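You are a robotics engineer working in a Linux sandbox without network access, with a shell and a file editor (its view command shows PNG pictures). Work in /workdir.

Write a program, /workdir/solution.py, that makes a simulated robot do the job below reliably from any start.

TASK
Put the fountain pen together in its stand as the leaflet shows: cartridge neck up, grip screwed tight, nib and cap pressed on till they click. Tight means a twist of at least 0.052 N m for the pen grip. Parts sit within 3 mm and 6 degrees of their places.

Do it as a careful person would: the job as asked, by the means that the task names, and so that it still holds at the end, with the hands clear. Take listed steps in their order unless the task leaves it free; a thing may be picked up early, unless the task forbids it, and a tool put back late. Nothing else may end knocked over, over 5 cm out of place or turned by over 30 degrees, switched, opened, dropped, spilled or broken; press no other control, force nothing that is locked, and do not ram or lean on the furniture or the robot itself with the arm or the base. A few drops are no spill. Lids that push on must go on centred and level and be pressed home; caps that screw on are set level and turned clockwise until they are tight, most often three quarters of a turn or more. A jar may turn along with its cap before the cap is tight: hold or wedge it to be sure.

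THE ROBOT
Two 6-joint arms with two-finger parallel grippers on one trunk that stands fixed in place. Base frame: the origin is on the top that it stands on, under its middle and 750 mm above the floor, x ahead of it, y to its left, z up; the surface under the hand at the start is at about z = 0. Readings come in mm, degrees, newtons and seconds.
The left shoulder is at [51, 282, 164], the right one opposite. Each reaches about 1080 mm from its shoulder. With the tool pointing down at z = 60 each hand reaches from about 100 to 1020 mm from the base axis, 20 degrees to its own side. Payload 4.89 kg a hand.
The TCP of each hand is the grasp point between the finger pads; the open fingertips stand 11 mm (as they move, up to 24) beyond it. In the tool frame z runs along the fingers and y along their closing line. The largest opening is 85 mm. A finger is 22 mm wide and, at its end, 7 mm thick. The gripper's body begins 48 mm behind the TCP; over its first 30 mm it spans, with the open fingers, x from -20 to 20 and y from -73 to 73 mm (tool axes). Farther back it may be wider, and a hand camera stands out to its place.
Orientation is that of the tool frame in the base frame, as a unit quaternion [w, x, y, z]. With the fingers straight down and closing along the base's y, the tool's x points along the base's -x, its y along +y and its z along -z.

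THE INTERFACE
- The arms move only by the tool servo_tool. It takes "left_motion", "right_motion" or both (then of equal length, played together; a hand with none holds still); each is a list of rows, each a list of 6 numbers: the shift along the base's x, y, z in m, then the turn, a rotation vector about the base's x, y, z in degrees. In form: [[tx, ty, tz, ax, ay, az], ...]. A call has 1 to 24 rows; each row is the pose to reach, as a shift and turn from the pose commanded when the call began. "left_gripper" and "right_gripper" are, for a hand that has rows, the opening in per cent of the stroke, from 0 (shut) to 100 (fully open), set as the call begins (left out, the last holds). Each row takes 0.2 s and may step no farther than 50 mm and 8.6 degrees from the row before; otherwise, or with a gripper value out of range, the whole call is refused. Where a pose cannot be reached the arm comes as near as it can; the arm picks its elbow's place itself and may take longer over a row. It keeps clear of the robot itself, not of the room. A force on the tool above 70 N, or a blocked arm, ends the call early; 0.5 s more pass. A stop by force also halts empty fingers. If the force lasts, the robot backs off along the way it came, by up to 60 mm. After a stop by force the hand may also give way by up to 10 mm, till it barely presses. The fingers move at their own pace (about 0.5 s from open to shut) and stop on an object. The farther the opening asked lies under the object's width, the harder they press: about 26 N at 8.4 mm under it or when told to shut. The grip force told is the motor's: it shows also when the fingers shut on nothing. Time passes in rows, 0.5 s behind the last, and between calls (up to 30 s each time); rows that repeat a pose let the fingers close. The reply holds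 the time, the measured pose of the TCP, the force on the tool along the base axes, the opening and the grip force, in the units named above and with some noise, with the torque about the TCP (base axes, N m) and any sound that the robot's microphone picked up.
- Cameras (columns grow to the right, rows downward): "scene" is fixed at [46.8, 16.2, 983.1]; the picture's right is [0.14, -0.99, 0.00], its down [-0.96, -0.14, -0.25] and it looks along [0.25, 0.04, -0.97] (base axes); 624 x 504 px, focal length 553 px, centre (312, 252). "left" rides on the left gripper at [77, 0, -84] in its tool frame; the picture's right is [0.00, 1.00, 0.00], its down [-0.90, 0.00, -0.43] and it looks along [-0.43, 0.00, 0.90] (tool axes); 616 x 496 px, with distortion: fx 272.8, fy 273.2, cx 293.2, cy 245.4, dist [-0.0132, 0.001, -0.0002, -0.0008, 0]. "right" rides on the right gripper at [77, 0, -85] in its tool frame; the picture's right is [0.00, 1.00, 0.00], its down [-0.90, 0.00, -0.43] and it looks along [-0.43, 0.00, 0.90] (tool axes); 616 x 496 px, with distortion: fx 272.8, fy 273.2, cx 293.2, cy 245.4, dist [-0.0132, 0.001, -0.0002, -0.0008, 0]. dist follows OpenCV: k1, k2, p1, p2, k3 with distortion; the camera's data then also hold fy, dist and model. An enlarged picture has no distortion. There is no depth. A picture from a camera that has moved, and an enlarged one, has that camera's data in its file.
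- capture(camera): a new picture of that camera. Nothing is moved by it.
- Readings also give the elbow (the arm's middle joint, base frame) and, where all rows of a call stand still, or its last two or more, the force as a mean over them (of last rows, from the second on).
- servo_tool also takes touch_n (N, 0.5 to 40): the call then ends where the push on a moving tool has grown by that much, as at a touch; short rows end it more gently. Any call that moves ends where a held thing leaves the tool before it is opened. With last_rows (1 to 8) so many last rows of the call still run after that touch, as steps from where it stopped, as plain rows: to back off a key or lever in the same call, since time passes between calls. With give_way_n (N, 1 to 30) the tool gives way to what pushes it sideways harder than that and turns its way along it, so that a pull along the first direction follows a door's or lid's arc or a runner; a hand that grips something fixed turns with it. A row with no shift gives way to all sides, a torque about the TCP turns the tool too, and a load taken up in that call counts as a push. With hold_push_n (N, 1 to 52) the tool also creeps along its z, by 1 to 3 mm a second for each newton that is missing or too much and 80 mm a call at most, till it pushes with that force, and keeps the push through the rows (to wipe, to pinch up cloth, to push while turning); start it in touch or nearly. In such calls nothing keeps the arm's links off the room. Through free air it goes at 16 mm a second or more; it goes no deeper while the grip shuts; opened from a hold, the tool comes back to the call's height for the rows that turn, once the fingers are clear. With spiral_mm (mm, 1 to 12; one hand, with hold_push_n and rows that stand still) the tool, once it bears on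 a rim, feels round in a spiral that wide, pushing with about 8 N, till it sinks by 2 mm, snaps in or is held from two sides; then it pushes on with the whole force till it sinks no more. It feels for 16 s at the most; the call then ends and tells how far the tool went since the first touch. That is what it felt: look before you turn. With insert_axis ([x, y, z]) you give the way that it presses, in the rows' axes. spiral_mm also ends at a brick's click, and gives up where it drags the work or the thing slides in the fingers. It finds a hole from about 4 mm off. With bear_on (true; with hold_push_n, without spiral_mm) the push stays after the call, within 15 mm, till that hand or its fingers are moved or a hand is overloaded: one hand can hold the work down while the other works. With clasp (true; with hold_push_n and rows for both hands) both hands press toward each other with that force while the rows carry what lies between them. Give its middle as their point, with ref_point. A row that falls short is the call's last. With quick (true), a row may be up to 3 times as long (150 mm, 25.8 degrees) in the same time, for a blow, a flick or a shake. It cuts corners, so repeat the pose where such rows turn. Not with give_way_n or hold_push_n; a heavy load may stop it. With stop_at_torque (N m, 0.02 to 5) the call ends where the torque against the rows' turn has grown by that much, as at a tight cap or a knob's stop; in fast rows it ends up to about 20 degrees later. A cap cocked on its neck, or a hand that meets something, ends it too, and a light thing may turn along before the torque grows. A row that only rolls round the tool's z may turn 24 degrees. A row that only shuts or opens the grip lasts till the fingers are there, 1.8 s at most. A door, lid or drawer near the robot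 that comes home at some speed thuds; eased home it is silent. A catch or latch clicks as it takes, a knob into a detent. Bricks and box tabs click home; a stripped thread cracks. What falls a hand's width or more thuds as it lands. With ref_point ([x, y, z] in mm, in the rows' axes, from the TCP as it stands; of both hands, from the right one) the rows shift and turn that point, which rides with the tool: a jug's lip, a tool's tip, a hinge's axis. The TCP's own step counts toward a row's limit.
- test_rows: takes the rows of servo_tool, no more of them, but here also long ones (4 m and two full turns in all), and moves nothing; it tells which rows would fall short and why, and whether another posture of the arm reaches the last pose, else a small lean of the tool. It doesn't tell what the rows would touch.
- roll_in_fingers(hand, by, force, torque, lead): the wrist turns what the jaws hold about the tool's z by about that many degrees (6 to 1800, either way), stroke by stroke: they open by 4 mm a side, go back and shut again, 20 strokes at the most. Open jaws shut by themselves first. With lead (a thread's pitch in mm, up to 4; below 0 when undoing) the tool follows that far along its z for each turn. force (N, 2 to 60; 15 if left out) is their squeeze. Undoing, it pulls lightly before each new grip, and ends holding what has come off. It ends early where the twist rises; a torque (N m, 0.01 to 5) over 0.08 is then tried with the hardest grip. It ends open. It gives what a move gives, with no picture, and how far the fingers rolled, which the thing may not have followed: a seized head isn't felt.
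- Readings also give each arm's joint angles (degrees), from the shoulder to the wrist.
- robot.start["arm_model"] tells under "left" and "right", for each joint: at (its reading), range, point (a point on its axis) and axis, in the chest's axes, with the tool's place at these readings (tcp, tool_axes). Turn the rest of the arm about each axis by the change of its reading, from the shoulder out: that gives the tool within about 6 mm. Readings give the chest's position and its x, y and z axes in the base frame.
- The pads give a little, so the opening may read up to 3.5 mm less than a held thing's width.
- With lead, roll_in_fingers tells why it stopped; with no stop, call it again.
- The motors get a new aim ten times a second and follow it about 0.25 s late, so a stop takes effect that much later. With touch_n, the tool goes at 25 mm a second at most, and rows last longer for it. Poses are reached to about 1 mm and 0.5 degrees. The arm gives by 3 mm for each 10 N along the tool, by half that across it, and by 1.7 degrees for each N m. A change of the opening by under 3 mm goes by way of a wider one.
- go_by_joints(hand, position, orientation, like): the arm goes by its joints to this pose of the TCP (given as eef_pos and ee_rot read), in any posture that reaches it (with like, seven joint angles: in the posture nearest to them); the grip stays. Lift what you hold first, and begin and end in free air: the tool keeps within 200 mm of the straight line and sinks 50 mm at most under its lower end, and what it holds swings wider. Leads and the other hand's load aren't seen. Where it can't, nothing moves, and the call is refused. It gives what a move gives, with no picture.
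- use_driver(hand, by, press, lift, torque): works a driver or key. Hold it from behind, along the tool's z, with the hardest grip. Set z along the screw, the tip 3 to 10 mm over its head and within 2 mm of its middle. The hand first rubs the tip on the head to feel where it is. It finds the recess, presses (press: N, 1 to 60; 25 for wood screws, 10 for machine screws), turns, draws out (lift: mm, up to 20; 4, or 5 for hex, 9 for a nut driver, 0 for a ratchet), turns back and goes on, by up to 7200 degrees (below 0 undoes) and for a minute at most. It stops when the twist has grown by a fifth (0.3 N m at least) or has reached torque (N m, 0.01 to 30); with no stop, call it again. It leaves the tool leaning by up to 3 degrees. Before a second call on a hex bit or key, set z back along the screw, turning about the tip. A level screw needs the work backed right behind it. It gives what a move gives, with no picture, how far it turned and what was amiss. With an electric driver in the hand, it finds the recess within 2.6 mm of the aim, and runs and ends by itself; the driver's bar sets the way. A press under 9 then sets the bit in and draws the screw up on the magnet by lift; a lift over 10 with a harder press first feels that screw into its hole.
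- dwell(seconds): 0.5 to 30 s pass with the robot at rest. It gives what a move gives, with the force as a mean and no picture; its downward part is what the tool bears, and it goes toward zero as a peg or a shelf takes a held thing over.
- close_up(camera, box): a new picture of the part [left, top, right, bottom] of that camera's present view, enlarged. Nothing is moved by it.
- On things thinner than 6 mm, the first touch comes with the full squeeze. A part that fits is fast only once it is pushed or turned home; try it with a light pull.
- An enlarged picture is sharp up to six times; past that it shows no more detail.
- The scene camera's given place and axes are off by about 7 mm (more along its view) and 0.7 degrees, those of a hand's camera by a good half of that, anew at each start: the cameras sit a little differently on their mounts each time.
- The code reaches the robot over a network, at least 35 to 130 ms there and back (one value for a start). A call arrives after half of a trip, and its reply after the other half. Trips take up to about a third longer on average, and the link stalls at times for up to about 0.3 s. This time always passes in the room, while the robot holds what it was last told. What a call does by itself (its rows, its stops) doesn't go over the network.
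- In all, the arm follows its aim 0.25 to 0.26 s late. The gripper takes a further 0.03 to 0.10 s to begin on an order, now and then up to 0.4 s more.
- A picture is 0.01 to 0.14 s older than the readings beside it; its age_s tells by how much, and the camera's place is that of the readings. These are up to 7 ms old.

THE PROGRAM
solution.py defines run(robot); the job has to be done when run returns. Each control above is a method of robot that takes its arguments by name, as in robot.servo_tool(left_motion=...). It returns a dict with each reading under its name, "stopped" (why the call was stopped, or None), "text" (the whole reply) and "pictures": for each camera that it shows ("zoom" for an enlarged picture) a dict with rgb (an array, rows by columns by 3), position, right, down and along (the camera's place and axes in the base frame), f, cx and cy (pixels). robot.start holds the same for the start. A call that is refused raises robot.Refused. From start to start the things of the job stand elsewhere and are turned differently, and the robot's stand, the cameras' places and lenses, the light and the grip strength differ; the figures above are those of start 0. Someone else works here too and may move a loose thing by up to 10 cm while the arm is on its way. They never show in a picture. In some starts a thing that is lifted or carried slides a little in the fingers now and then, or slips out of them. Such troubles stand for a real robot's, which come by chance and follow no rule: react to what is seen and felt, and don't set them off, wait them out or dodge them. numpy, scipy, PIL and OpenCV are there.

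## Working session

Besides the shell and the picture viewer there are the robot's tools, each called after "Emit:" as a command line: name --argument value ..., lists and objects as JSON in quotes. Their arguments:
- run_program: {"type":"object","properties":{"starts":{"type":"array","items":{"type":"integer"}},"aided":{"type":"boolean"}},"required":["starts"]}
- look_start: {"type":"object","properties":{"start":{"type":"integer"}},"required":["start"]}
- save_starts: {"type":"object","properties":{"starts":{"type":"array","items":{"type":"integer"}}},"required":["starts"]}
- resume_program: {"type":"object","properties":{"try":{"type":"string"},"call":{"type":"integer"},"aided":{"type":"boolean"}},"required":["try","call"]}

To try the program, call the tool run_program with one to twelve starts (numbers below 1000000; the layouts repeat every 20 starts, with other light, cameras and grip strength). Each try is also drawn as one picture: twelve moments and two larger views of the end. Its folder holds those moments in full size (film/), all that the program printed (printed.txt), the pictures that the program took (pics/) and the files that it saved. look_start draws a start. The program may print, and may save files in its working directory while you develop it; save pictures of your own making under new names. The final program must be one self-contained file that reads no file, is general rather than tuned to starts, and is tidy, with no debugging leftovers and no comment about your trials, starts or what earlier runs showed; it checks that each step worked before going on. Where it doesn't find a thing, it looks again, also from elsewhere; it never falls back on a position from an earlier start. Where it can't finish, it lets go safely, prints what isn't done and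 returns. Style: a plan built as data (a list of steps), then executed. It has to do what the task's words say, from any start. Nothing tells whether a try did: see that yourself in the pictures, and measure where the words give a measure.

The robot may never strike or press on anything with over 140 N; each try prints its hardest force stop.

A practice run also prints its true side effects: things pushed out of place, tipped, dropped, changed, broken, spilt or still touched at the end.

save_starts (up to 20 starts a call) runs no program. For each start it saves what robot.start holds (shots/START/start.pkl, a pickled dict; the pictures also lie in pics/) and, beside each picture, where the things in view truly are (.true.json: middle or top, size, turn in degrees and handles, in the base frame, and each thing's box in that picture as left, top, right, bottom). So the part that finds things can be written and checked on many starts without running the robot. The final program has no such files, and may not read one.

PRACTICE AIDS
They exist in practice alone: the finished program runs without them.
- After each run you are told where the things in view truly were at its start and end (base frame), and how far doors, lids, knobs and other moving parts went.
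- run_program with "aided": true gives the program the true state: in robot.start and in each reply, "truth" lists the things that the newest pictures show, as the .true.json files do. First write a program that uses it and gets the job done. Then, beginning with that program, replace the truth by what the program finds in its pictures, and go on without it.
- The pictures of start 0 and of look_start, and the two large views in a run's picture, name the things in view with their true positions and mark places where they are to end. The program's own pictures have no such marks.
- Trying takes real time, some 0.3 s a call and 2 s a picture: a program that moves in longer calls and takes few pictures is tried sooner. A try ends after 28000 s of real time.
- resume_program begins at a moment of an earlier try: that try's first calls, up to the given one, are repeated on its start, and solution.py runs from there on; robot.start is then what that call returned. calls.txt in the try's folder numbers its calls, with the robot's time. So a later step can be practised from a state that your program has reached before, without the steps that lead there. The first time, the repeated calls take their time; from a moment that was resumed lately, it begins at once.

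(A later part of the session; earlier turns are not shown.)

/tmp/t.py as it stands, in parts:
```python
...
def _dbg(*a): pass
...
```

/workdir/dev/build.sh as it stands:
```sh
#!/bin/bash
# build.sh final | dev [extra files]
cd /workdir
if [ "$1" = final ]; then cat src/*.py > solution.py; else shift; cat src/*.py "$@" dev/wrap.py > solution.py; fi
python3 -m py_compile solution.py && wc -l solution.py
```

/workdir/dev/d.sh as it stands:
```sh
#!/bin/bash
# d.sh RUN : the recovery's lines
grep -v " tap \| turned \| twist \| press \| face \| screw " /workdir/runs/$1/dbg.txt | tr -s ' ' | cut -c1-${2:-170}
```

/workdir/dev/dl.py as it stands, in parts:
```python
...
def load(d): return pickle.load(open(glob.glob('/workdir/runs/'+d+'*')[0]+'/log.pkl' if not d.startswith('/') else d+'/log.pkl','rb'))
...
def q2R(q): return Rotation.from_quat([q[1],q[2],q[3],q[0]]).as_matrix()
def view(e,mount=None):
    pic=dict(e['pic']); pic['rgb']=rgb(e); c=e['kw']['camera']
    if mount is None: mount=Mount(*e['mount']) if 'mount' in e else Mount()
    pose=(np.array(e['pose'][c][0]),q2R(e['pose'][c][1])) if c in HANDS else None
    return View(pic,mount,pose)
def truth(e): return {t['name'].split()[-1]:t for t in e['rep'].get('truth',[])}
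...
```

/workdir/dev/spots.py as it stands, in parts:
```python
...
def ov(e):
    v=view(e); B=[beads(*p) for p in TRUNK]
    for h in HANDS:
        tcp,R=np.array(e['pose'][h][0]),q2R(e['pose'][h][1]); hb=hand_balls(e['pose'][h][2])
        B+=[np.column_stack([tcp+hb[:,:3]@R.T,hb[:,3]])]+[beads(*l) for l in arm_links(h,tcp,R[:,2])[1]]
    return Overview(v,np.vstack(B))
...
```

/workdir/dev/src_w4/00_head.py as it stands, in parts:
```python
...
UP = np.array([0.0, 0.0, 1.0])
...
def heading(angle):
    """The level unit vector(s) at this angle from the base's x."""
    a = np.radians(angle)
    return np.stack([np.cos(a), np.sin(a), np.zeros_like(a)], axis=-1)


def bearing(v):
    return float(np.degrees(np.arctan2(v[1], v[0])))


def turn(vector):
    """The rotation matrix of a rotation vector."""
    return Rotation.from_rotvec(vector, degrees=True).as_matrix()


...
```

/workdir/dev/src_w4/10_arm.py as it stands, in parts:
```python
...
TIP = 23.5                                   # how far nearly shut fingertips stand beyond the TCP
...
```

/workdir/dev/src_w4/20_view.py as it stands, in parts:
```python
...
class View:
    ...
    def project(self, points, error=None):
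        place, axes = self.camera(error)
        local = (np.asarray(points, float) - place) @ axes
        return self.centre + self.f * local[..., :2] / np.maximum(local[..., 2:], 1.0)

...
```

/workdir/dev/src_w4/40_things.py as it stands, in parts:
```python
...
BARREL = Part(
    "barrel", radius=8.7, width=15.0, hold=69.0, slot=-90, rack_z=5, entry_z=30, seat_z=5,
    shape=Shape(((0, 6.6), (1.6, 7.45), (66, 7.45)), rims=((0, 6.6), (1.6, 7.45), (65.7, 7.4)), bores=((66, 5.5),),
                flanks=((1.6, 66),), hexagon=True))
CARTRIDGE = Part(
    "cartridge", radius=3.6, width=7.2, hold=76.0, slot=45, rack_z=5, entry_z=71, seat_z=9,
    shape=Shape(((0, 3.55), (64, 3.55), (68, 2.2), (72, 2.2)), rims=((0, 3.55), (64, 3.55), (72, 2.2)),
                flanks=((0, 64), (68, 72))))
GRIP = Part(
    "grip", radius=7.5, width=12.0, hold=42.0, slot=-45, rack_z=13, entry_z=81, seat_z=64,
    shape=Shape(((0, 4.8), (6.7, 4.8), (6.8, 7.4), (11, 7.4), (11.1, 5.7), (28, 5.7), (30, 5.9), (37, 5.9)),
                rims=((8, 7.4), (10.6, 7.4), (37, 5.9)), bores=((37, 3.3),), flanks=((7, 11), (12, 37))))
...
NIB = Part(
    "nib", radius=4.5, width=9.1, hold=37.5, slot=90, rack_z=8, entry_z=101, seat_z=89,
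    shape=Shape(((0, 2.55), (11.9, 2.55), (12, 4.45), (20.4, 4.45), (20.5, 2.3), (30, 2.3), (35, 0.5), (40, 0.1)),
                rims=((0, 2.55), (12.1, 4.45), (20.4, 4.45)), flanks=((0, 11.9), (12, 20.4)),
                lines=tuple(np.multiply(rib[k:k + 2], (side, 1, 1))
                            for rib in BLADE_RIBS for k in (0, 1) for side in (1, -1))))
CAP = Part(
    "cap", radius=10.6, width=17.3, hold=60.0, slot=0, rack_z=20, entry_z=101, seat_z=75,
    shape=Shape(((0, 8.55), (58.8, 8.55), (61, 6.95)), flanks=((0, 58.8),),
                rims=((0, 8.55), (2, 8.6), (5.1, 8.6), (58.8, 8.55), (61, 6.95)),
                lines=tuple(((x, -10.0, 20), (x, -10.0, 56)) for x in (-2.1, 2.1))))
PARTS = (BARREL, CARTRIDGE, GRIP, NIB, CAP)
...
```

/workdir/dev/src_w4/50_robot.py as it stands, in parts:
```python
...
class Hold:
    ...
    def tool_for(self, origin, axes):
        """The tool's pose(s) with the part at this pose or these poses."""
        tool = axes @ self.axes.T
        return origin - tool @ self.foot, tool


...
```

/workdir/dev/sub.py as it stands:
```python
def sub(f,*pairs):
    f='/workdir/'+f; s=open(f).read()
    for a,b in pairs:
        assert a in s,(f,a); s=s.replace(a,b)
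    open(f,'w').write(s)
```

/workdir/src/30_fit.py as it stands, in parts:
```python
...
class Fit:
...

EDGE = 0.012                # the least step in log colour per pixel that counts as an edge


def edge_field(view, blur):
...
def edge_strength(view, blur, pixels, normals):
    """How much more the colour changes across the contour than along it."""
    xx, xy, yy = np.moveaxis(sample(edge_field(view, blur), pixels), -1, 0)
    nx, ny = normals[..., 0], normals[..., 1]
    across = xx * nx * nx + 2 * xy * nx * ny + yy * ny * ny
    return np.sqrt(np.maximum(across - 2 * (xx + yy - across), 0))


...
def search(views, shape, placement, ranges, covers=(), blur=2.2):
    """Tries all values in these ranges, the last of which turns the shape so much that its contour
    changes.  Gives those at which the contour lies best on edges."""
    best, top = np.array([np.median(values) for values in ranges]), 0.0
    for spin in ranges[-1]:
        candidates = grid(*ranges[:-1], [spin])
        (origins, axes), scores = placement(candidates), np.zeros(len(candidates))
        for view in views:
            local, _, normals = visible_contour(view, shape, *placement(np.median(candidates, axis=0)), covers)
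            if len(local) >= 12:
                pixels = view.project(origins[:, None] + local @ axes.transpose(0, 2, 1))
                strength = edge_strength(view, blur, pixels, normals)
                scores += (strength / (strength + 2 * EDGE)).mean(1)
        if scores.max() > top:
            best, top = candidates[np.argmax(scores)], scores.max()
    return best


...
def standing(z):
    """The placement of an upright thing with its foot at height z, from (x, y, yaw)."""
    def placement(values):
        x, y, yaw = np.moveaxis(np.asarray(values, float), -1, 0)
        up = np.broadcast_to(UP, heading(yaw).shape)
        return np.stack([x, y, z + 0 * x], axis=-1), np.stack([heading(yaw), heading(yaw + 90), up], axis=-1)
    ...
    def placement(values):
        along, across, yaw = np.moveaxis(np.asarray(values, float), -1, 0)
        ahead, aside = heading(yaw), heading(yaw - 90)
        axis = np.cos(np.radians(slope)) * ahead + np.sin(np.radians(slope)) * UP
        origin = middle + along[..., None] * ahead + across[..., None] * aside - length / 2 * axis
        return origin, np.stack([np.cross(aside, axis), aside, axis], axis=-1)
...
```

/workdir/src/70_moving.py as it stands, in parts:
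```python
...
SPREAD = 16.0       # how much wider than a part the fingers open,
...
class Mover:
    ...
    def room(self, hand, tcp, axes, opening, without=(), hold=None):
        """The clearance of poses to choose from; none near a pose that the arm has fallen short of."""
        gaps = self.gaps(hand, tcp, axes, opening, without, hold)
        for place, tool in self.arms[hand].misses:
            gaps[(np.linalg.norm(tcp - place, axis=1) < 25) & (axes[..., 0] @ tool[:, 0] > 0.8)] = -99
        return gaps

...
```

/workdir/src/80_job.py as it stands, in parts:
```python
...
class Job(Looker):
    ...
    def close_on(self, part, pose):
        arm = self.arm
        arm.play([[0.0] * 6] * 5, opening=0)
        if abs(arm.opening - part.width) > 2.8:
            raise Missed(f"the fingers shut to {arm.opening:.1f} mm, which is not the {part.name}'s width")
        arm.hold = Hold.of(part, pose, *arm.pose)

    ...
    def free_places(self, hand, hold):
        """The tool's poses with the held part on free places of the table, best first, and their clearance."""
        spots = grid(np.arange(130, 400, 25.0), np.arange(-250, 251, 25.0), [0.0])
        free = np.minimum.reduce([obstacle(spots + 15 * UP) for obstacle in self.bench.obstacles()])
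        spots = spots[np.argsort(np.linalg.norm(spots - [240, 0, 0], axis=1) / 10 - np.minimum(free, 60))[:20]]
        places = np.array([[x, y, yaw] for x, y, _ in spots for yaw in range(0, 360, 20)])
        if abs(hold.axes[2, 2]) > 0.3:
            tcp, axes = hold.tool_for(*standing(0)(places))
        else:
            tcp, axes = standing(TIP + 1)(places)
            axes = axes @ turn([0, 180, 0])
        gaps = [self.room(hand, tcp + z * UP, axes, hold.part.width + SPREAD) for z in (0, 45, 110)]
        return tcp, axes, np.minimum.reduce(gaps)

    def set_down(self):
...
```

Emit:
run_program --starts '[0,3,8,11,14,17]' --aided true

```text
start 0: the program ran to its end; ended at 1109 s after 593 calls; force stops 0; side effects: none; picture: runs/026_start0/film.png
truly, at the start (base frame, mm): pen stand middle [245.0, 182.0, 15.0], turned -38.0 degrees; pen barrel middle [264.0, 8.0, 38.0], turned -92.0 degrees; ink cartridge middle [260.0, -127.0, 41.0], turned -92.0 degrees; pen grip middle [337.0, 194.0, 19.0], turned -5.0 degrees; pen nib middle [258.0, -172.0, 28.0], turned -92.0 degrees; pen cap middle [260.0, -82.0, 51.0], turned -92.0 degrees; fountain pen leaflet middle [500.0, 205.0, 133.0], turned -81.0 degrees; pen parts rack middle [261.0, -82.0, 17.0], turned -92.0 degrees
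truly, at the end (base frame, mm): pen stand middle [245.0, 182.0, 15.0], turned -39.0 degrees; pen barrel middle [245.0, 182.0, 38.0], turned 141.0 degrees; pen grip middle [245.0, 182.0, 83.0], turned 90.0 degrees; pen cap middle [244.0, 182.0, 106.0], turned -99.0 degrees; fountain pen leaflet middle [500.0, 205.0, 133.0], turned -81.0 degrees
Trying to stand the barrel in the stand: (dropped).
Trying to put the cartridge into the barrel, neck up: (dropped).
Trying to set the grip on the barrel: (dropped).
Trying to set the nib into the grip: (dropped).
Trying to set the nib into the grip: there is no room to take hold of the nib.
Trying to set the nib into the grip: there is no room to take hold of the nib.
Trying to set the cap over the nib: (dropped).
The pen is put together.

start 3: the program did not end by itself; ended at 113 s after 60 calls; force stops 0; side effects: none; picture: runs/026_start3/film.png
truly, at the start (base frame, mm): pen stand middle [333.0, 172.0, 15.0], turned 126.0 degrees; pen barrel middle [262.0, 1.0, 38.0], turned -85.0 degrees; ink cartridge middle [274.0, -133.0, 41.0], turned -85.0 degrees; pen grip middle [226.0, -85.0, 19.0], turned 126.0 degrees; pen nib middle [278.0, -178.0, 28.0], turned -85.0 degrees; pen cap middle [269.0, -89.0, 51.0], turned -85.0 degrees; fountain pen leaflet middle [550.0, 252.0, 133.0], turned -88.0 degrees; pen parts rack middle [270.0, -88.0, 17.0], turned -85.0 degrees
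truly, at the end (base frame, mm): pen stand middle [333.0, 172.0, 15.0], turned 126.0 degrees; pen barrel middle [321.0, 148.0, 63.0], turned -87.0 degrees; ink cartridge middle [274.0, -133.0, 41.0], turned -85.0 degrees; pen grip middle [226.0, -85.0, 19.0], turned 126.0 degrees; pen nib middle [278.0, -178.0, 28.0], turned -85.0 degrees; pen cap middle [269.0, -89.0, 51.0], turned -85.0 degrees; fountain pen leaflet middle [550.0, 252.0, 133.0], turned -88.0 degrees; pen parts rack middle [270.0, -88.0, 17.0], turned -85.0 degrees
Trying to stand the barrel in the stand: (dropped).

start 8: the program ran to its end; ended at 1196 s after 791 calls; force stops 0; side effects: none; picture: runs/026_start8/film.png
truly, at the start (base frame, mm): pen stand middle [76.0, 219.0, 15.0], turned -81.0 degrees; pen barrel middle [131.0, 114.0, 38.0], turned -90.0 degrees; ink cartridge middle [131.0, -21.0, 41.0], turned -90.0 degrees; pen nib middle [130.0, -66.0, 28.0], turned -90.0 degrees; pen cap middle [130.0, 24.0, 51.0], turned -90.0 degrees; fountain pen leaflet middle [377.0, 320.0, 133.0], turned -96.0 degrees
truly, at the end (base frame, mm): pen stand middle [78.0, 217.0, 15.0], turned -82.0 degrees; pen barrel middle [78.0, 217.0, 38.0], turned -82.0 degrees; pen grip middle [78.0, 217.0, 83.0], turned -4.0 degrees; pen nib middle [107.0, 155.0, 5.0], turned -32.0 degrees; pen cap middle [130.0, 24.0, 51.0], turned -90.0 degrees; fountain pen leaflet middle [377.0, 320.0, 133.0], turned -96.0 degrees
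Trying to stand the barrel in the stand: (dropped).
Trying to put the cartridge into the barrel, neck up: (dropped).
Trying to set the grip on the barrel: (dropped).
Trying to set the nib into the grip: (dropped).
Trying to set the nib into the grip: there is no room to take hold of the nib.
Trying to set the nib into the grip: there is no room to take hold of the nib.
Trying to set the nib into the grip: there is no room to take hold of the nib.
Trying to set the nib into the grip: there is no room to take hold of the nib.
Trying to set the nib into the grip: there is no room to take hold of the nib.
Trying to set the nib into the grip: there is no room to take hold of the nib.
Not done: set the nib into the grip; press the nib on till it clicks; let go of the nib and check it; set the cap over the nib; press the cap on till it clicks; let go of the cap and check it.

start 11: the program ran to its end; ended at 1081 s after 535 calls; force stops 0; side effects: none; picture: runs/026_start11/film.png
truly, at the start (base frame, mm): pen stand middle [108.0, 105.0, 15.0], turned 102.0 degrees; pen barrel middle [168.0, -92.0, 38.0], turned -87.0 degrees; ink cartridge middle [174.0, -227.0, 41.0], turned -87.0 degrees; pen grip middle [256.0, -298.0, 19.0], turned -48.0 degrees; pen nib middle [177.0, -272.0, 28.0], turned -87.0 degrees; pen cap middle [171.0, -182.0, 51.0], turned -87.0 degrees; fountain pen leaflet middle [459.0, 105.0, 133.0], turned -88.0 degrees; pen parts rack middle [172.0, -182.0, 17.0], turned -87.0 degrees
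truly, at the end (base frame, mm): pen stand middle [109.0, 105.0, 15.0], turned 102.0 degrees; pen barrel middle [109.0, 105.0, 38.0], turned -78.0 degrees; ink cartridge middle [108.0, 104.0, 45.0], turned -87.0 degrees; pen grip middle [109.0, 105.0, 83.0], turned -179.0 degrees; pen nib middle [109.0, 104.0, 109.0], turned -81.0 degrees; pen cap middle [108.0, 104.0, 106.0], turned -79.0 degrees; fountain pen leaflet middle [459.0, 105.0, 133.0], turned -88.0 degrees
Trying to stand the barrel in the stand: (dropped).
Trying to put the cartridge into the barrel, neck up: (dropped).
Trying to set the grip on the barrel: (dropped).
Trying to set the nib into the grip: (dropped).
Trying to set the cap over the nib: (dropped).
The pen is put together.

start 14: the program ran to its end; ended at 878 s after 517 calls; force stops 0; side effects: none; picture: runs/026_start14/film.png
truly, at the start (base frame, mm): pen stand middle [147.0, 272.0, 15.0], turned 170.0 degrees; pen barrel middle [171.0, 53.0, 38.0], turned -86.0 degrees; ink cartridge middle [181.0, -82.0, 41.0], turned -86.0 degrees; pen grip middle [171.0, 131.0, 19.0], turned 17.0 degrees; pen nib middle [185.0, -127.0, 28.0], turned -86.0 degrees; pen cap middle [177.0, -37.0, 51.0], turned -86.0 degrees; fountain pen leaflet middle [416.0, 280.0, 133.0], turned -90.0 degrees; pen parts rack middle [178.0, -37.0, 17.0], turned -86.0 degrees
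truly, at the end (base frame, mm): pen stand middle [147.0, 273.0, 15.0], turned 169.0 degrees; pen barrel middle [147.0, 273.0, 38.0], turned -71.0 degrees; pen grip middle [147.0, 273.0, 83.0], turned -79.0 degrees; pen cap middle [146.0, 274.0, 106.0], turned -131.0 degrees
Trying to stand the barrel in the stand: (dropped).
Trying to put the cartridge into the barrel, neck up: (dropped).
Trying to set the grip on the barrel: (dropped).
Trying to set the nib into the grip: (dropped).
Trying to set the cap over the nib: (dropped).
The pen is put together.

start 17: the program ran to its end; ended at 2324 s after 750 calls; force stops 0; side effects: fp section on the floor; picture: runs/026_start17/film.png
truly, at the start (base frame, mm): pen stand middle [160.0, 80.0, 15.0], turned 113.0 degrees; pen barrel middle [106.0, -48.0, 38.0], turned -85.0 degrees; ink cartridge middle [119.0, -182.0, 41.0], turned -85.0 degrees; pen nib middle [123.0, -227.0, 28.0], turned -85.0 degrees; pen cap middle [113.0, -137.0, 51.0], turned -85.0 degrees; fountain pen leaflet middle [400.0, 207.0, 133.0], turned -86.0 degrees
truly, at the end (base frame, mm): pen stand middle [160.0, 80.0, 15.0], turned 113.0 degrees; pen barrel middle [160.0, 80.0, 38.0], turned 171.0 degrees; pen nib middle [123.0, -227.0, 28.0], turned -85.0 degrees; pen cap middle [113.0, -137.0, 51.0], turned -85.0 degrees
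Trying to stand the barrel in the stand: (dropped).
Trying to put the cartridge into the barrel, neck up: (dropped).
Trying to put the cartridge into the barrel, neck up: the right arm cannot get to [   8. -124.  121.].
Trying to put the cartridge into the barrel, neck up: the right arm cannot get to [   8. -124.  121.].
Trying to put the cartridge into the barrel, neck up: the cartridge has slipped out of the fingers.
Trying to set the grip on the barrel: (dropped).
Trying to set the grip on the barrel: the fingers shut to 14.8 mm, which is not the grip's width.
Trying to set the grip on the barrel: the fingers shut to 14.8 mm, which is not the grip's width.
Trying to set the grip on the barrel: there is no room to take hold of the grip.
Trying to set the grip on the barrel: the grip has slipped out of the fingers.
Trying to set the grip on the barrel: the grip is not to be seen.
Trying to set the grip on the barrel: the grip is not to be seen.
Not done: set the grip on the barrel; screw the grip tight; let go of the grip and check it; set the nib into the grip; press the nib on till it clicks; let go of the nib and check it; set the cap over the nib; press the cap on till it clicks; let go of the cap and check it.
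```

```bash
cd /workdir && tail -20 runs/026_start3/printed.txt; tail -5 runs/026_start3/calls.txt | cut -c1-200; tail -3 runs/026_start3/dbg.txt; echo; dev/d.sh 026_start17 170 | sed 's/np.float..//g' | grep -A300 "DROP cart" | grep -v "bore\|spot" | cut -c1-150 | head -70
```

```text
Trying to stand the barrel in the stand: (dropped).
56 104.7 s servo_tool
57 104.8 s close_up
58 110.2 s servo_tool
59 112.9 s servo_tool
60 113.0 s close_up
#40 t76 TROUBLE (dropped)
#50 t92 see barrel [-5.4  2.4  0.  -0.   0.   0.3] 0.12
#53 t95 height barrel [  0.    0.4  -3.5  -0.    0.  -12. ] 0.16

#100 t175 DROP cartridge [132. -99. 98.]
#101 t176 TROUBLE (dropped)
#111 t193 see cartridge [-6.4 0.2 0. 0.1 0. 0. ] 0.21
#114 t196 height cartridge [-0. -1.7 -2.2 0. -0. 0. ] 0.2
#124 t225 standing [ 115. -137. 20.] 0.36
#124 t225 lying [0.45, 0.28, 0.15, 0.0]
#130 t247 ends 3 [((0.22), [145.0, -116.0, 3.0], [-0.81, -0.51, 0.28]), ((0.16), [86.0, -151.0, 25.0], [0.86, 0.49, -0.17]), ((0.17), [120.0
#132 t253 standing [ 42. -130. 0.] 0.12
#132 t253 lying [0.74]
#138 t271 ends 3 [((0.74), [59.0, -154.0, 2.0], [-0.87, 0.5, 0.02]), ((0.54), [-3.0, -118.0, 2.0], [0.87, -0.5, 0.02])]
#138 t271 lying grasp right [ 8. -124. 27.] [ 0.42 -0.24 -0.88] 0.48
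#138 t271 TROUBLE the right arm cannot get to [ 8. -124. 121.]
#139 t279 lying grasp right [ 8. -124. 27.] [ 0.42 -0.24 -0.88] -0.48
#139 t279 TROUBLE the right arm cannot get to [ 8. -124. 121.]
#158 t328 lying grasp left [ 50. -149. 23.] [-0.02 0.01 -1. ] 0.02
#180 t369 lying grasp left [208. 12. 24.] [-0. 0. -1.] 0.01
#196 t397 lying grasp left [227. -21. 27.] [ 0.25 -0.43 -0.87] 0.5
#205 t415 TROUBLE the cartridge has slipped out of the fingers
#216 t434 see cartridge [-6.5 1.3 0. -1.1 0. -0. ] 0.18
#219 t437 height cartridge [-0. 1.8 -2.5 -0.1 -0. -0. ] 0.3
#228 t462 standing [249. -80. 0.] 0.23
#228 t462 lying [0.76]
#232 t473 ends 3 [((0.79), [269.0, -84.0, 2.0], [-0.52, 0.86, 0.02]), ((0.56), [232.0, -23.0, 0.0], [0.51, -0.86, 0.04])]
#232 t473 lying grasp left [238. -33. 27.] [ 0.25 -0.41 -0.88] 0.48
#251 t522 see cartridge [-1.1 1.4 -0. -0.1 -0.1 0. ] 0.76
#255 t526 see cartridge [-0. 0.1 -0. 0.1 -0.1 -1. ] 0.76
#259 t530 hold cartridge [-0. 0.6 -0. -0.2 -0. 0. ] 0.79 [-0. 0.6 -0. -0.2 -0. -0. ] 0.76
#264 t535 see barrel [ 0.2 0. 0. -0.1 0. -3. ] 0.9
#265 t535 hold cartridge [ 0. -0.1 -0. -0.1 -0.3 0.1] 0.77 [ 0. -0.1 -0. -0.1 -0.3 0.1] 0.76
#277 t557 height cartridge [-0. -0. -0.7 -0. -0. 0. ] 0.81
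#279 t560 see grip [-0.1 0.3 -0. -0. -0. 0. ] 0.85
#283 t565 see grip [-0.1 -0.3 -0. -0. -0.1 -2.7] 0.83
#288 t570 hold grip [ 0.1 0.1 -0. -0. -0. 0. ] 0.84 [ 0.1 0.1 -0. -0. -0. 0. ] 0.84
#291 t575 DROP grip [153. 92. 112.]
#292 t576 TROUBLE (dropped)
#302 t592 see grip [-0.2 1.8 -0. 1. -0. 0. ] 0.17
#305 t594 height grip [ 0. 0. -3.5 0.1 0. 0. ] 0.22
#314 t621 standing [168. 89. 30.] 0.15
#314 t621 lying [0.44, 0.41, 0.0, 0.0]
#320 t644 ends 3 [((0.14), [154.0, 71.0, 6.0], [0.54, 0.74, 0.39]), ((0.0), [174.0, 98.0, 16.0], [-0.57, -0.76, -0.29]), ((0.5), [177.0, 100
#322 t650 standing [167. 184. 0.] 0.31
#322 t650 lying [0.75]
#327 t662 ends 3 [((0.82), [171.0, 196.0, 8.0], [-0.27, -0.96, -0.07]), ((0.34), [161.0, 160.0, 7.0], [0.28, 0.96, 0.0])]
#327 t662 lying grasp left [169. 189. 26.] [ 0.02 0.07 -1. ] 0.07
#336 t677 TROUBLE the fingers shut to 14.8 mm, which is not the grip's width
#348 t698 see grip [-0.1 1.5 -0. 1. -0. -0. ] 0.17
#351 t701 height grip [ 0. 0. -3.1 0.1 0. 0. ] 0.21
#360 t726 standing [168. 193. 0.] 0.2
#360 t726 lying [0.68]
#365 t740 ends 3 [((0.79), [171.0, 196.0, 8.0], [-0.25, -0.97, -0.08]), ((0.32), [161.0, 160.0, 6.0], [0.27, 0.96, 0.02])]
#370 t762 lying grasp right [169. 189. 26.] [ 0.02 0.07 -1. ] 0.08
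#377 t774 TROUBLE the fingers shut to 14.8 mm, which is not the grip's width
#389 t795 see grip [-1.3 1.6 -0. 1. 0. 0. ] 0.15
#392 t798 height grip [ 0. -0.1 -3.7 0.1 0. 0. ] 0.17
#401 t824 standing [169. 192. 0.] 0.28
#401 t824 lying [0.68]
#406 t836 ends 3 [((0.76), [171.0, 195.0, 9.0], [-0.25, -0.96, -0.09]), ((0.31), [161.0, 159.0, 5.0], [0.29, 0.96, 0.05])]
#406 t836 lying grasp right [169. 188. 27.] [ 0.02 0.09 -1. ] 0.09
#420 t867 lying grasp right [246. -10. 25.] [ 0. 0. -1.] -0.0
#437 t895 lying grasp right [230. -26. 25.] [ 0. 0. -1.] -0.0
#452 t923 TROUBLE there is no room to take hold of the grip
#460 t935 lying grasp right [229. -24. 25.] [ 0. 0. -1.] -0.0
#469 t956 TROUBLE the grip has slipped out of the fingers
#481 t976 see grip [-1.2 1.6 0. 1. 0. 0. ] 0.14
#484 t979 height grip [ 0. -0.1 -3.5 0. 0. 0. ] 0.17
#493 t1008 standing [161. 78. 30.] 0.42
#493 t1008 lying [0.74, 0.41, 0.39, 0.0]
#499 t1037 ends 3 [((0.4), [157.0, 77.0, 19.0], [-0.26, 0.85, -0.46]), ((0.24), [151.0, 109.0, 11.0], [0.17, -0.94, 0.3]), ((0.42), [149.0, 
#501 t1045 standing [ 148. -104. 0.] 0.21
#501 t1045 lying [0.29, 0.28, 0.23, 0.14]
```

```bash
cd /workdir && ls -la runs/026_start3; python3 - <<'E'
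import sys
sys.argv=['x']
exec(open('/workdir/dev/dl.py').read())
L=load('026_start17')
for a,b,h,n in ((196,208,'left','cartridge'),(459,474,'right','grip')):
  for e in L:
    if a<=e['n']<=b:
        r=e['rep']; p=e['pose'][h]; R=q2R(p[1]); t=truth(e).get(n,{})
        print(e['n'],e['stack'][-3:-1],p[0],np.round(R[:,2],1),p[2],r.get(h+'_contact_force'),(r.get('stopped') or '')[:40],[l[:30] for l in r['text'].splitlines() if l.startswith('heard')],t.get('centre'),t.get('tilt'))
E
dev/d.sh 026_start0 170 | sed 's/np.float..//g' | grep -A14 "DROP nib" | cut -c1-150
```

```text
total 1184
drwxr-xr-x  4 agent agent    4096 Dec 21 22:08 .
drwxr-xr-x 90 agent agent    4096 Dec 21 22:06 ..
-rw-r--r--  1 agent agent    1205 Jan  1  1970 calls.txt
-rw-r--r--  1 agent agent     517 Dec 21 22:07 dbg.txt
drwxr-xr-x  2 agent agent    4096 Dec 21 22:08 film
-rw-r--r--  1 agent agent 1085692 Jan  1  1970 film.png
drwxr-xr-x  2 agent agent    4096 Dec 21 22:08 pics
-rw-r--r--  1 agent agent      52 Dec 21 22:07 printed.txt
-rw-r--r--  1 agent agent   91964 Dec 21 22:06 solution.py
196 ['follow', 'play'] [229.0, -24.7, 118.6] [ 0. -0. -1.] 22.8 [0.2, 0.5, -0.4]  [] [239.0, -41.0, 4.0] 90
197 ['follow', 'play'] [228.4, -20.9, 120.7] [ 0.2 -0.4 -0.9] 16.1 [0.9, -0.4, 0.8]  [] [239.0, -41.0, 4.0] 90
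198 ['follow', 'play'] [227.2, -21.1, 121.3] [ 0.2 -0.4 -0.9] 16.1 [0.5, 0.6, -0.5]  [] [239.0, -41.0, 4.0] 90
199 ['follow', 'play'] [226.4, -20.1, 51.2] [ 0.3 -0.4 -0.9] 16.1 [-0.7, 0.4, 0.5]  [] [239.0, -41.0, 4.0] 90
200 ['shift', 'play'] [226.9, -21.0, 28.6] [ 0.3 -0.4 -0.9] 16.1 [-0.8, 0.6, 0.9]  [] [239.0, -41.0, 4.0] 90
201 ['shift', 'play'] [227.6, -20.3, 26.7] [ 0.3 -0.4 -0.9] 16.1 [0.3, 1.0, 0.2]  [] [239.0, -41.0, 4.0] 90
202 ['shift', 'play'] [226.8, -20.8, 26.4] [ 0.3 -0.4 -0.9] 16.1 [-0.1, 0.4, 0.0]  [] [239.0, -41.0, 4.0] 90
203 ['close_on', 'play'] [226.8, -20.8, 26.4] [ 0.3 -0.4 -0.9] 6.9 [-0.3, -0.6, -0.3]  [] [239.0, -41.0, 4.0] 90
204 ['follow', 'play'] [226.7, -20.8, 56.6] [ 0.3 -0.4 -0.9] 6.9 [-0.2, -0.7, -1.0]  [] [239.0, -41.0, 34.0] 90
205 ['follow', 'play'] [226.4, -19.7, 122.5] [ 0.3 -0.4 -0.9] 0.0 [-0.1, 0.1, 0.9]  [] [250.0, -54.0, 4.0] 90
206 ['set_opening', 'play'] [226.4, -19.8, 122.4] [ 0.3 -0.4 -0.9] 15.9 [-0.9, -0.4, 1.0]  [] [250.0, -54.0, 4.0] 90
207 ['follow', 'play'] [227.1, -20.2, 142.5] [ 0.3 -0.4 -0.9] 15.9 [-0.4, -0.4, -0.1]  [] [250.0, -54.0, 4.0] 90
208 ['run', 'recover'] [227.1, -20.2, 142.4] [ 0.3 -0.4 -0.9] 15.9 [-0.3, -0.1, -0.1]  [] [250.0, -54.0, 4.0] 90
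459 ['follow', 'play'] [300.2, -140.3, 329.1] [-0.4 -0.  -0.9] 39.7 [-0.5, 0.3, 0.1]  [] [223.0, -31.0, 7.0] 92
460 ['look', 'picture'] [300.2, -140.3, 329.1] [-0.4 -0.  -0.9] 39.7 None  [] [223.0, -31.0, 7.0] 92
461 ['follow', 'play'] [228.4, -24.2, 118.7] [ 0. -0. -1.] 20.9 [-0.1, -0.2, -0.7]  [] [223.0, -31.0, 7.0] 92
462 ['follow', 'play'] [228.3, -24.2, 51.0] [ 0. -0. -1.] 20.9 [0.2, 0.7, 0.8]  [] [223.0, -31.0, 7.0] 92
463 ['shift', 'play'] [228.4, -24.7, 27.2] [ 0.  0. -1.] 20.9 [-0.3, -0.1, -1.0]  [] [223.0, -31.0, 7.0] 92
464 ['shift', 'play'] [228.6, -24.8, 24.5] [ 0. -0. -1.] 20.9 [-0.4, 0.0, 0.6]  [] [223.0, -31.0, 7.0] 92
465 ['close_on', 'play'] [228.5, -24.7, 24.5] [ 0.  0. -1.] 11.7 [-0.3, -0.1, 0.6]  [] [222.0, -30.0, 7.0] 93
466 ['follow', 'play'] [228.2, -24.5, 54.7] [ 0.  0. -1.] 11.7 [0.5, 0.2, -1.1]  [] [222.0, -30.0, 37.0] 93
467 ['follow', 'play'] [229.0, -25.3, 121.9] [-0.  0. -1.] 11.7 [0.3, -0.4, 0.1]  [] [223.0, -31.0, 104.0] 93
468 ['follow', 'play'] [229.7, -24.4, 121.5] [ 0. -0. -1.] 11.7 [0.8, 0.2, -0.5]  [] [223.0, -30.0, 104.0] 93
469 ['follow', 'play'] [230.3, -25.1, 68.8] [-0.  0. -1.] 0.0 [-0.9, 0.1, -0.2] stopped in row 7 (right hand): the held  ['heard: thud, thud'] [-749.0, -698.0, -637.0] 146
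470 ['set_opening', 'play'] [230.3, -25.1, 68.7] [-0.  0. -1.] 16.1 [0.4, 0.0, -1.2]  ['heard: thud'] [-931.0, -791.0, -743.0] 92
471 ['follow', 'play'] [230.2, -25.1, 99.1] [-0.  0. -1.] 16.1 [-0.2, -0.5, 1.0]  [] [-931.0, -791.0, -743.0] 92
472 ['follow', 'play'] [230.0, -25.5, 139.7] [-0.  0. -1.] 16.1 [0.3, 1.0, 0.5]  [] [-931.0, -791.0, -743.0] 92
473 ['run', 'recover'] [230.0, -25.5, 139.6] [-0.  0. -1.] 16.1 [-0.3, -0.7, 0.0]  [] [-931.0, -791.0, -743.0] 92
474 ['follow', 'play'] [300.5, 170.2, 381.0] [ 0.4 -0.  -0.9] 16.1 [0.3, 0.6, 0.7]  [] [-931.0, -791.0, -743.0] 92
#387 t698 DROP nib [251. 18. 126.]
#388 t699 TROUBLE (dropped)
#398 t715 see nib [-3. -0.1 0. 3. 0. -6.2] 0.21
#401 t719 height nib [-0. -1.4 -6.1 0. -0. -2. ] 0.36
#408 t737 spot nib [230.4 47.6 0. ]
#410 t742 standing [227. 48. 0.] 0.37
#410 t742 lying [0.64, 0.54, 0.49, 0.3]
#415 t765 ends 3 [((0.69), [243.0, 59.0, 4.0], [-0.76, -0.65, -0.0]), ((0.27), [212.0, 33.0, 2.0], [0.78, 0.61, 0.12]), ((0.52), [243.0, 59.
#415 t765 bore [(0.02), (-1.04)]
#415 t765 TROUBLE there is no room to take hold of the nib
#424 t787 TROUBLE there is no room to take hold of the nib
#432 t801 lying grasp right [238. 55. 24.] [ 0. 0. -1.] -0.0
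#467 t873 lying grasp left [141. -25. 22.] [ 0.44 0.75 -0.5 ] 0.87
#490 t921 see nib [ 0.5 0.6 -0. 0.1 0. -10.7] 0.74
#494 t928 see nib [ 0.2 -0. -0. -0.1 -0. -0.8] 0.77
```

```bash
cd /workdir && python3 - <<'E'
exec(open('dev/sub.py').read())
sub('src/30_fit.py',
('''        (origins, axes), scores = placement(candidates), np.zeros(len(candidates))
''','''        scores = np.zeros(len(candidates))
'''),
('''            if len(local) >= 12:
                pixels = view.project(origins[:, None] + local @ axes.transpose(0, 2, 1))
                strength = edge_strength(view, blur, pixels, normals)
                scores += (strength / (strength + 2 * EDGE)).mean(1)
''','''            for first in range(0, len(candidates) if len(local) >= 12 else 0, BATCH):
                origins, axes = placement(candidates[first:first + BATCH])
                pixels = view.project(origins[:, None] + local @ axes.transpose(0, 2, 1))
                strength = edge_strength(view, blur, pixels, normals)
                scores[first:first + BATCH] += (strength / (strength + 2 * EDGE)).mean(1)
'''),
('''counts as an edge
''','''counts as an edge
BATCH = 1000                # how many poses are tried at once
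'''))
sub('src/80_job.py',
('''        if abs(arm.opening - part.width) > 2.8:''','''        if not -2.8 < arm.opening - part.width < 3.6:'''),
('''        if abs(hold.axes[2, 2]) > 0.3:
            tcp, axes = hold.tool_for(*standing(0)(places))
        else:
            tcp, axes = standing(TIP + 1)(places)
            axes = axes @ turn([0, 180, 0])
        gaps = [self.room(hand, tcp + z * UP, axes, hold.part.width + SPREAD) for z in (0, 45, 110)]
        return tcp, axes, np.minimum.reduce(gaps)
''','''        opening = hold.part.width + SPREAD
        if abs(hold.axes[2, 2]) > 0.3:
            (tcp, axes), gaps = hold.tool_for(*standing(0)(places)), []
        else:   # it is laid down, so that there is room to take it aslant
            tcp, axes = standing(TIP + 1)(places)
            axes = axes @ turn([0, 180, 0])
            gaps = [self.room(hand, tcp + 5 * UP, axes @ turn(40 * np.cross(hold.axes[:, 2], UP)), opening) - 3]
        return tcp, axes, np.minimum.reduce(gaps + [self.room(hand, tcp + z * UP, axes, opening) for z in (0, 45, 110)])
'''))
E
cat > /tmp/m.py <<'E'
import resource,tracemalloc,time
exec(open('/workdir/dev/spots2.py').read())
L=load('022_start3') if glob.glob('/workdir/runs/022_start3') else load('020')
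O=[ov(e) for e in L if 'pic' in e and 'overview' in e['stack'] and e.setdefault('mount',(np.zeros(6),np.zeros(3)))][:3]
for f,a in ((find_leaflet,(O,)),(find_stand,(O,)),(find_rack,(O,)),(find_spots,(O,(6,14,22,30),6))):
    tracemalloc.start(); t=time.time(); f(*a); print(f.__name__,tracemalloc.get_traced_memory()[1]//2**20,'MB',round(time.time()-t,1)); tracemalloc.stop()
E
python3 /tmp/m.py; free -m; grep -h "find_spots\|xx" /dev/null
```

```text
find_leaflet 77 MB 0.5
find_stand 31 MB 0.5
find_rack 32 MB 1.3
find_spots 6 MB 0.1
               total        used        free      shared  buff/cache   available
Mem:            3987         356        3448          13         406        3630
Swap:              0           0           0
```

```bash
cd /workdir && cat > dev/x7.py <<'E'
# makes the beliefs wrong, as if things had been moved
_done=set(); _fetch=Job.fetch
def _off(s,k):
    S=s.link.robot.start; rng=np.random.default_rng(int(abs(S['left_eef_pos'][0]*10+S['right_eef_pos'][1]*100))+k)
    return rng.uniform(15,95)*heading(rng.uniform(-80,80))*[1,1,0]+[0,0,rng.uniform(-15,15)]
def _f(s,part):
    b=s.bench; first=part not in _done; _done.add(part); d=_off(s,PARTS.index(part))
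    if first and part in (CARTRIDGE,CAP): b.rack=b.rack+d; _dbg('MOVED rack',d)
    if first and part is GRIP: o,a=b.loose[GRIP]; b.loose[GRIP]=(o+d*[1,1,0],a); _dbg('MOVED grip',d)
    _fetch(s,part)
    if first and part in (BARREL,NIB): b.stand=b.stand+d; _dbg('MOVED stand',d)
Job.fetch=_f
E
dev/build.sh dev dev/x7.py
```

```text
1861 solution.py
```

Emit:
run_program --starts '[1,2,5,9,12,16]' --aided true

```text
start 1: the program ran to its end; ended at 742 s after 440 calls; force stops 0; side effects: none; picture: runs/027_start1/film.png
truly, at the start (base frame, mm): pen stand middle [126.0, 138.0, 15.0], turned 87.0 degrees; pen barrel middle [123.0, 8.0, 38.0], turned -88.0 degrees; ink cartridge middle [128.0, -127.0, 41.0], turned -88.0 degrees; pen grip middle [223.0, 24.0, 19.0], turned -51.0 degrees; pen nib middle [130.0, -172.0, 28.0], turned -88.0 degrees; pen cap middle [126.0, -82.0, 51.0], turned -88.0 degrees; fountain pen leaflet middle [387.0, 226.0, 133.0], turned -99.0 degrees; pen parts rack middle [127.0, -82.0, 17.0], turned -88.0 degrees
truly, at the end (base frame, mm): pen stand middle [127.0, 138.0, 15.0], turned 86.0 degrees; pen barrel middle [126.0, 139.0, 38.0], turned 146.0 degrees; pen grip middle [126.0, 139.0, 83.0], turned 22.0 degrees; pen cap middle [126.0, 140.0, 106.0], turned -153.0 degrees
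Trying to stand the barrel in the stand: the stand is not where it was.
Trying to put the cartridge into the barrel, neck up: the cartridge is not where it was.
Trying to set the grip on the barrel: the fingers shut to 0.0 mm, which is not the grip's width.
Trying to set the nib into the grip: the stand is not where it was.
Trying to set the nib into the grip: the nib is not between the fingers.
Trying to set the cap over the nib: the cap is not where it was.
The pen is put together.

start 2: the program ran to its end; ended at 790 s after 463 calls; force stops 0; side effects: fp cap is still touched; picture: runs/027_start2/film.png
truly, at the start (base frame, mm): pen stand middle [125.0, 234.0, 15.0], turned 98.0 degrees; pen barrel middle [125.0, 110.0, 38.0], turned -90.0 degrees; ink cartridge middle [125.0, -25.0, 41.0], turned -90.0 degrees; pen grip middle [176.0, 86.0, 19.0], turned 36.0 degrees; pen nib middle [125.0, -70.0, 28.0], turned -90.0 degrees; pen cap middle [124.0, 20.0, 51.0], turned -90.0 degrees; fountain pen leaflet middle [382.0, 314.0, 133.0], turned -82.0 degrees; pen parts rack middle [125.0, 20.0, 17.0], turned -90.0 degrees
truly, at the end (base frame, mm): pen stand middle [123.0, 234.0, 15.0], turned 100.0 degrees; pen barrel middle [125.0, 234.0, 38.0], turned -80.0 degrees; pen grip middle [127.0, 232.0, 83.0], turned 110.0 degrees; pen cap middle [128.0, 230.0, 106.0], turned -20.0 degrees; fountain pen leaflet middle [382.0, 314.0, 133.0], turned -82.0 degrees
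Trying to stand the barrel in the stand: the stand is not where it was.
Trying to put the cartridge into the barrel, neck up: the cartridge is not where it was.
Trying to set the grip on the barrel: the grip is not where it was.
Trying to set the nib into the grip: the stand is not where it was.
Trying to set the nib into the grip: the nib has slipped out of the fingers.
Trying to set the cap over the nib: the cap is not where it was.
Trying to press the cap on till it clicks: the cap did not click under a push of 0 N.
The pen is put together.

start 5: the program ran to its end; ended at 766 s after 447 calls; force stops 0; side effects: none; picture: runs/027_start5/film.png
truly, at the start (base frame, mm): pen stand middle [197.0, 262.0, 15.0], turned 165.0 degrees; pen barrel middle [241.0, -6.0, 38.0], turned -116.0 degrees; pen cap middle [201.0, -86.0, 51.0], turned -116.0 degrees; fountain pen leaflet middle [441.0, 223.0, 133.0], turned -96.0 degrees; pen parts rack middle [202.0, -86.0, 17.0], turned -116.0 degrees
truly, at the end (base frame, mm): pen stand middle [198.0, 262.0, 15.0], turned 164.0 degrees; pen barrel middle [198.0, 262.0, 38.0], turned -76.0 degrees; pen grip middle [198.0, 262.0, 83.0], turned -63.0 degrees; pen cap middle [198.0, 261.0, 106.0], turned -16.0 degrees
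Trying to stand the barrel in the stand: the stand is not where it was.
Trying to put the cartridge into the barrel, neck up: the cartridge is not where it was.
Trying to set the grip on the barrel: the grip is not where it was.
Trying to set the nib into the grip: the stand is not where it was.
Trying to set the cap over the nib: the cap is not where it was.
The pen is put together.

start 9: the program ran to its end; ended at 1052 s after 540 calls; force stops 0; side effects: none; picture: runs/027_start9/film.png
truly, at the start (base frame, mm): pen stand middle [49.0, 192.0, 15.0], turned 87.0 degrees; pen barrel middle [191.0, -1.0, 38.0], turned -99.0 degrees; pen grip middle [255.0, -151.0, 19.0], turned -27.0 degrees; pen cap middle [175.0, -90.0, 51.0], turned -99.0 degrees; fountain pen leaflet middle [397.0, 263.0, 133.0], turned -88.0 degrees; pen parts rack middle [176.0, -90.0, 17.0], turned -99.0 degrees
truly, at the end (base frame, mm): pen stand middle [50.0, 192.0, 15.0], turned 86.0 degrees; pen barrel middle [50.0, 192.0, 38.0], turned 86.0 degrees; pen grip middle [50.0, 192.0, 83.0], turned -165.0 degrees; pen cap middle [49.0, 193.0, 106.0], turned -154.0 degrees
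Trying to stand the barrel in the stand: the barrel has slipped out of the fingers.
Trying to stand the barrel in the stand: the barrel has slipped out of the fingers.
Trying to stand the barrel in the stand: the barrel has slipped out of the fingers.
Trying to set the grip on the barrel: the grip is not where it was.
Trying to set the nib into the grip: the stand is not where it was.
Trying to set the cap over the nib: the cap is not where it was.
The pen is put together.

start 12: the program ran to its end; ended at 1146 s after 589 calls; force stops 0; side effects: none; picture: runs/027_start12/film.png
truly, at the start (base frame, mm): pen stand middle [172.0, 223.0, 15.0], turned 154.0 degrees; pen barrel middle [204.0, -37.0, 38.0], turned -96.0 degrees; pen grip middle [111.0, -229.0, 19.0], turned 43.0 degrees; pen cap middle [193.0, -126.0, 51.0], turned -96.0 degrees; fountain pen leaflet middle [405.0, 164.0, 133.0], turned -90.0 degrees; pen parts rack middle [194.0, -126.0, 17.0], turned -96.0 degrees
truly, at the end (base frame, mm): pen stand middle [172.0, 223.0, 15.0], turned 154.0 degrees; pen barrel middle [172.0, 224.0, 38.0], turned 94.0 degrees; pen grip middle [172.0, 224.0, 83.0], turned 116.0 degrees; pen cap middle [171.0, 224.0, 106.0], turned -145.0 degrees
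Trying to stand the barrel in the stand: the barrel has slipped out of the fingers.
Trying to stand the barrel in the stand: the barrel has slipped out of the fingers.
Trying to stand the barrel in the stand: the barrel is not where it was.
Trying to stand the barrel in the stand: the barrel has slipped out of the fingers.
Trying to put the cartridge into the barrel, neck up: the cartridge is not where it was.
Trying to set the grip on the barrel: the grip is not where it was.
Trying to set the nib into the grip: the stand is not where it was.
Trying to set the cap over the nib: the cap is not where it was.
The pen is put together.

start 16: the program ran to its end; ended at 734 s after 434 calls; force stops 0; side effects: none; picture: runs/027_start16/film.png
truly, at the start (base frame, mm): pen stand middle [174.0, 163.0, 15.0], turned -21.0 degrees; pen barrel middle [141.0, -40.0, 38.0], turned -85.0 degrees; pen grip middle [216.0, -163.0, 19.0], turned -170.0 degrees; pen cap middle [148.0, -130.0, 51.0], turned -85.0 degrees; fountain pen leaflet middle [388.0, 157.0, 133.0], turned -90.0 degrees; pen parts rack middle [149.0, -130.0, 17.0], turned -85.0 degrees
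truly, at the end (base frame, mm): pen stand middle [174.0, 163.0, 15.0], turned -21.0 degrees; pen barrel middle [174.0, 163.0, 38.0], turned -81.0 degrees; pen grip middle [174.0, 163.0, 83.0], turned -128.0 degrees; pen cap middle [173.0, 164.0, 106.0], turned -141.0 degrees
Trying to stand the barrel in the stand: the stand is not where it was.
Trying to put the cartridge into the barrel, neck up: the cartridge is not where it was.
Trying to set the grip on the barrel: the grip is not where it was.
Trying to set the nib into the grip: the stand is not where it was.
Trying to set the cap over the nib: the cap is not where it was.
The pen is put together.
```

```bash
cd /workdir && cat > dev/calls.py <<'E'
# calls.py RUN a b part [hand]
exec(open('/workdir/dev/dl.py').read())
L=load(sys.argv[1]); a,b,n=int(sys.argv[2]),int(sys.argv[3]),sys.argv[4]
for e in L:
    if a<=e['n']<=b:
        h=e['kw'].get('camera') or ('left' if 'left_motion' in e['kw'] else 'right')
        r=e['rep']; p=e['pose'][h]; R=q2R(p[1]); t=truth(e).get(n,{})
        st=[s for s in e['stack'] if s not in('run','play','call','f','picture','<module>','_f','_travel')]
        print(e['n'],h[0],'>'.join(st[-2:]),p[0],round(bearing(-R[:,0])),p[2],r.get(h+'_contact_force') or '',(r.get('stopped') or '')[11:50],*[l[:30] for l in r['text'].splitlines() if l.startswith('heard')],t.get('centre'),t.get('tilt'),t.get('yaw'))
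E
dev/d.sh 027_start2 150 | tail -22; grep -c . runs/027_start2/dbg.txt; grep " press \| face " runs/027_start2/dbg.txt | tail -24 | cut -c1-80 | tr -s ' ' | paste - - - 
```

```text
#408 t714 hold cap [-0. 0. -0. -0. 0. -0.1] 0.88 [-0. 0. -0. -0. 0. -0.1] 0.88
#410 t717 hold cap [ 0. 0. -0. 0. -0. 0.1] 0.88 [ 0. 0. -0. 0. -0. 0.1] 0.88
#412 t720 hold cap [ 0. -0. -0. -0. 0. -0.1] 0.9 [ 0. -0. -0. -0. 0. -0.1] 0.9
#414 t722 hold cap [-0. -0. -0. -0. -0. -0.] 0.89 [-0. -0. -0. -0. -0. -0.] 0.89
#416 t724 hold cap [-0. 0. -0. 0. -0. 0.] 0.89 [-0. 0. -0. 0. -0. 0.] 0.89
#418 t726 hold cap [-0. -0. -0. -0. -0. -0.] 0.9 [-0. -0. -0. -0. -0. -0.] 0.9
#420 t729 hold cap [ 0. 0. -0. -0. 0. 0.] 0.88 [ 0. 0. -0. -0. 0. 0.] 0.88
#422 t731 hold cap [-0. -0. -0. 0. -0. -0.] 0.9 [-0. -0. -0. 0. -0. -0.] 0.9
#424 t733 hold cap [-0. 0. -0. -0. 0. 0.] 0.89 [-0. 0. -0. -0. 0. 0.] 0.89
#426 t736 hold cap [ 0. -0. -0. 0. -0. -0.] 0.9 [ 0. -0. -0. 0. -0. -0.] 0.9
#428 t738 hold cap [-0. 0. -0. -0. 0. -0.] 0.91 [-0. 0. -0. -0. 0. -0.] 0.91
#430 t741 hold cap [-0. -0. -0. 0. 0. 0.] 0.9 [-0. -0. -0. 0. 0. 0.] 0.9
#432 t744 hold cap [ 0. 0. -0. -0. 0. -0.] 0.9 [ 0. 0. -0. -0. 0. -0.] 0.9
#434 t746 hold cap [ 0. -0. -0. 0. 0. 0.] 0.9 [ 0. -0. -0. 0. 0. 0.] 0.9
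#436 t750 TROUBLE the cap did not click under a push of 0 N
#442 t755 height cap [-0. -0.8 2. -0. -0.1 0.6] 0.89
#443 t755 see cap [-0.2 -0.8 -0. 0. -0.1 0.7] 0.89
#447 t765 see cap [-0.1 -0.8 -0. -0.1 -0.2 0.6] 0.92
#451 t772 hold cap [ 0. -0. -0. -0.3 -0. 0.3] 0.85 [ 0. -0. -0. -0.3 -0. 0.3] 0.85
#453 t775 hold cap [0. 0.1 0. 0.1 0. 0.1] 0.84 [0. 0.1 0. 0.1 0. 0.1] 0.83
#455 t777 hold cap [-0. -0. -0. -0. 0. -0.1] 0.85 [-0. -0. -0. -0. 0. -0.1] 0.85
#462 t784 height cap [ 0. -0.3 0.7 -0. -0.1 1.1] 0.87
157
#418 t726 face cap 0.3	#419 t729 press 78.0 [ 0. -0.6 -0.5] False	#420 t729 face cap 0.3
#421 t731 press 78.0 [-0.2 0.7 -0.1] False	#422 t731 face cap 0.3	#423 t733 press 78.0 [ 0. -0.7 0.3] False
#424 t733 face cap 0.3	#425 t736 press 78.0 [ 0.4 0.5 -0.1] False	#426 t736 face cap 0.3
#427 t738 press 78.0 [-0.6 0.1 -0.5] False	#428 t738 face cap 0.3	#429 t741 press 78.0 [ 0.5 0.5 -0.5] False
#430 t741 face cap 0.3	#431 t744 press 78.0 [-0.1 -0.5 0. ] False	#432 t744 face cap 0.3
#433 t746 press 78.0 [-0.1 -0.7 -0.5] False	#434 t746 face cap 0.3	#435 t749 press 78.0 [ 0.2 -0.6 0.3] False
#451 t772 face cap -0.8	#452 t775 press 76.8 [0.4 0.6 2.6] False	#453 t775 face cap -0.9
#454 t777 press 76.6 [0.2 0.9 5.9] False	#455 t777 face cap -0.8	#456 t780 press 75.5 [-0.5 0.9 9.1] True
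```

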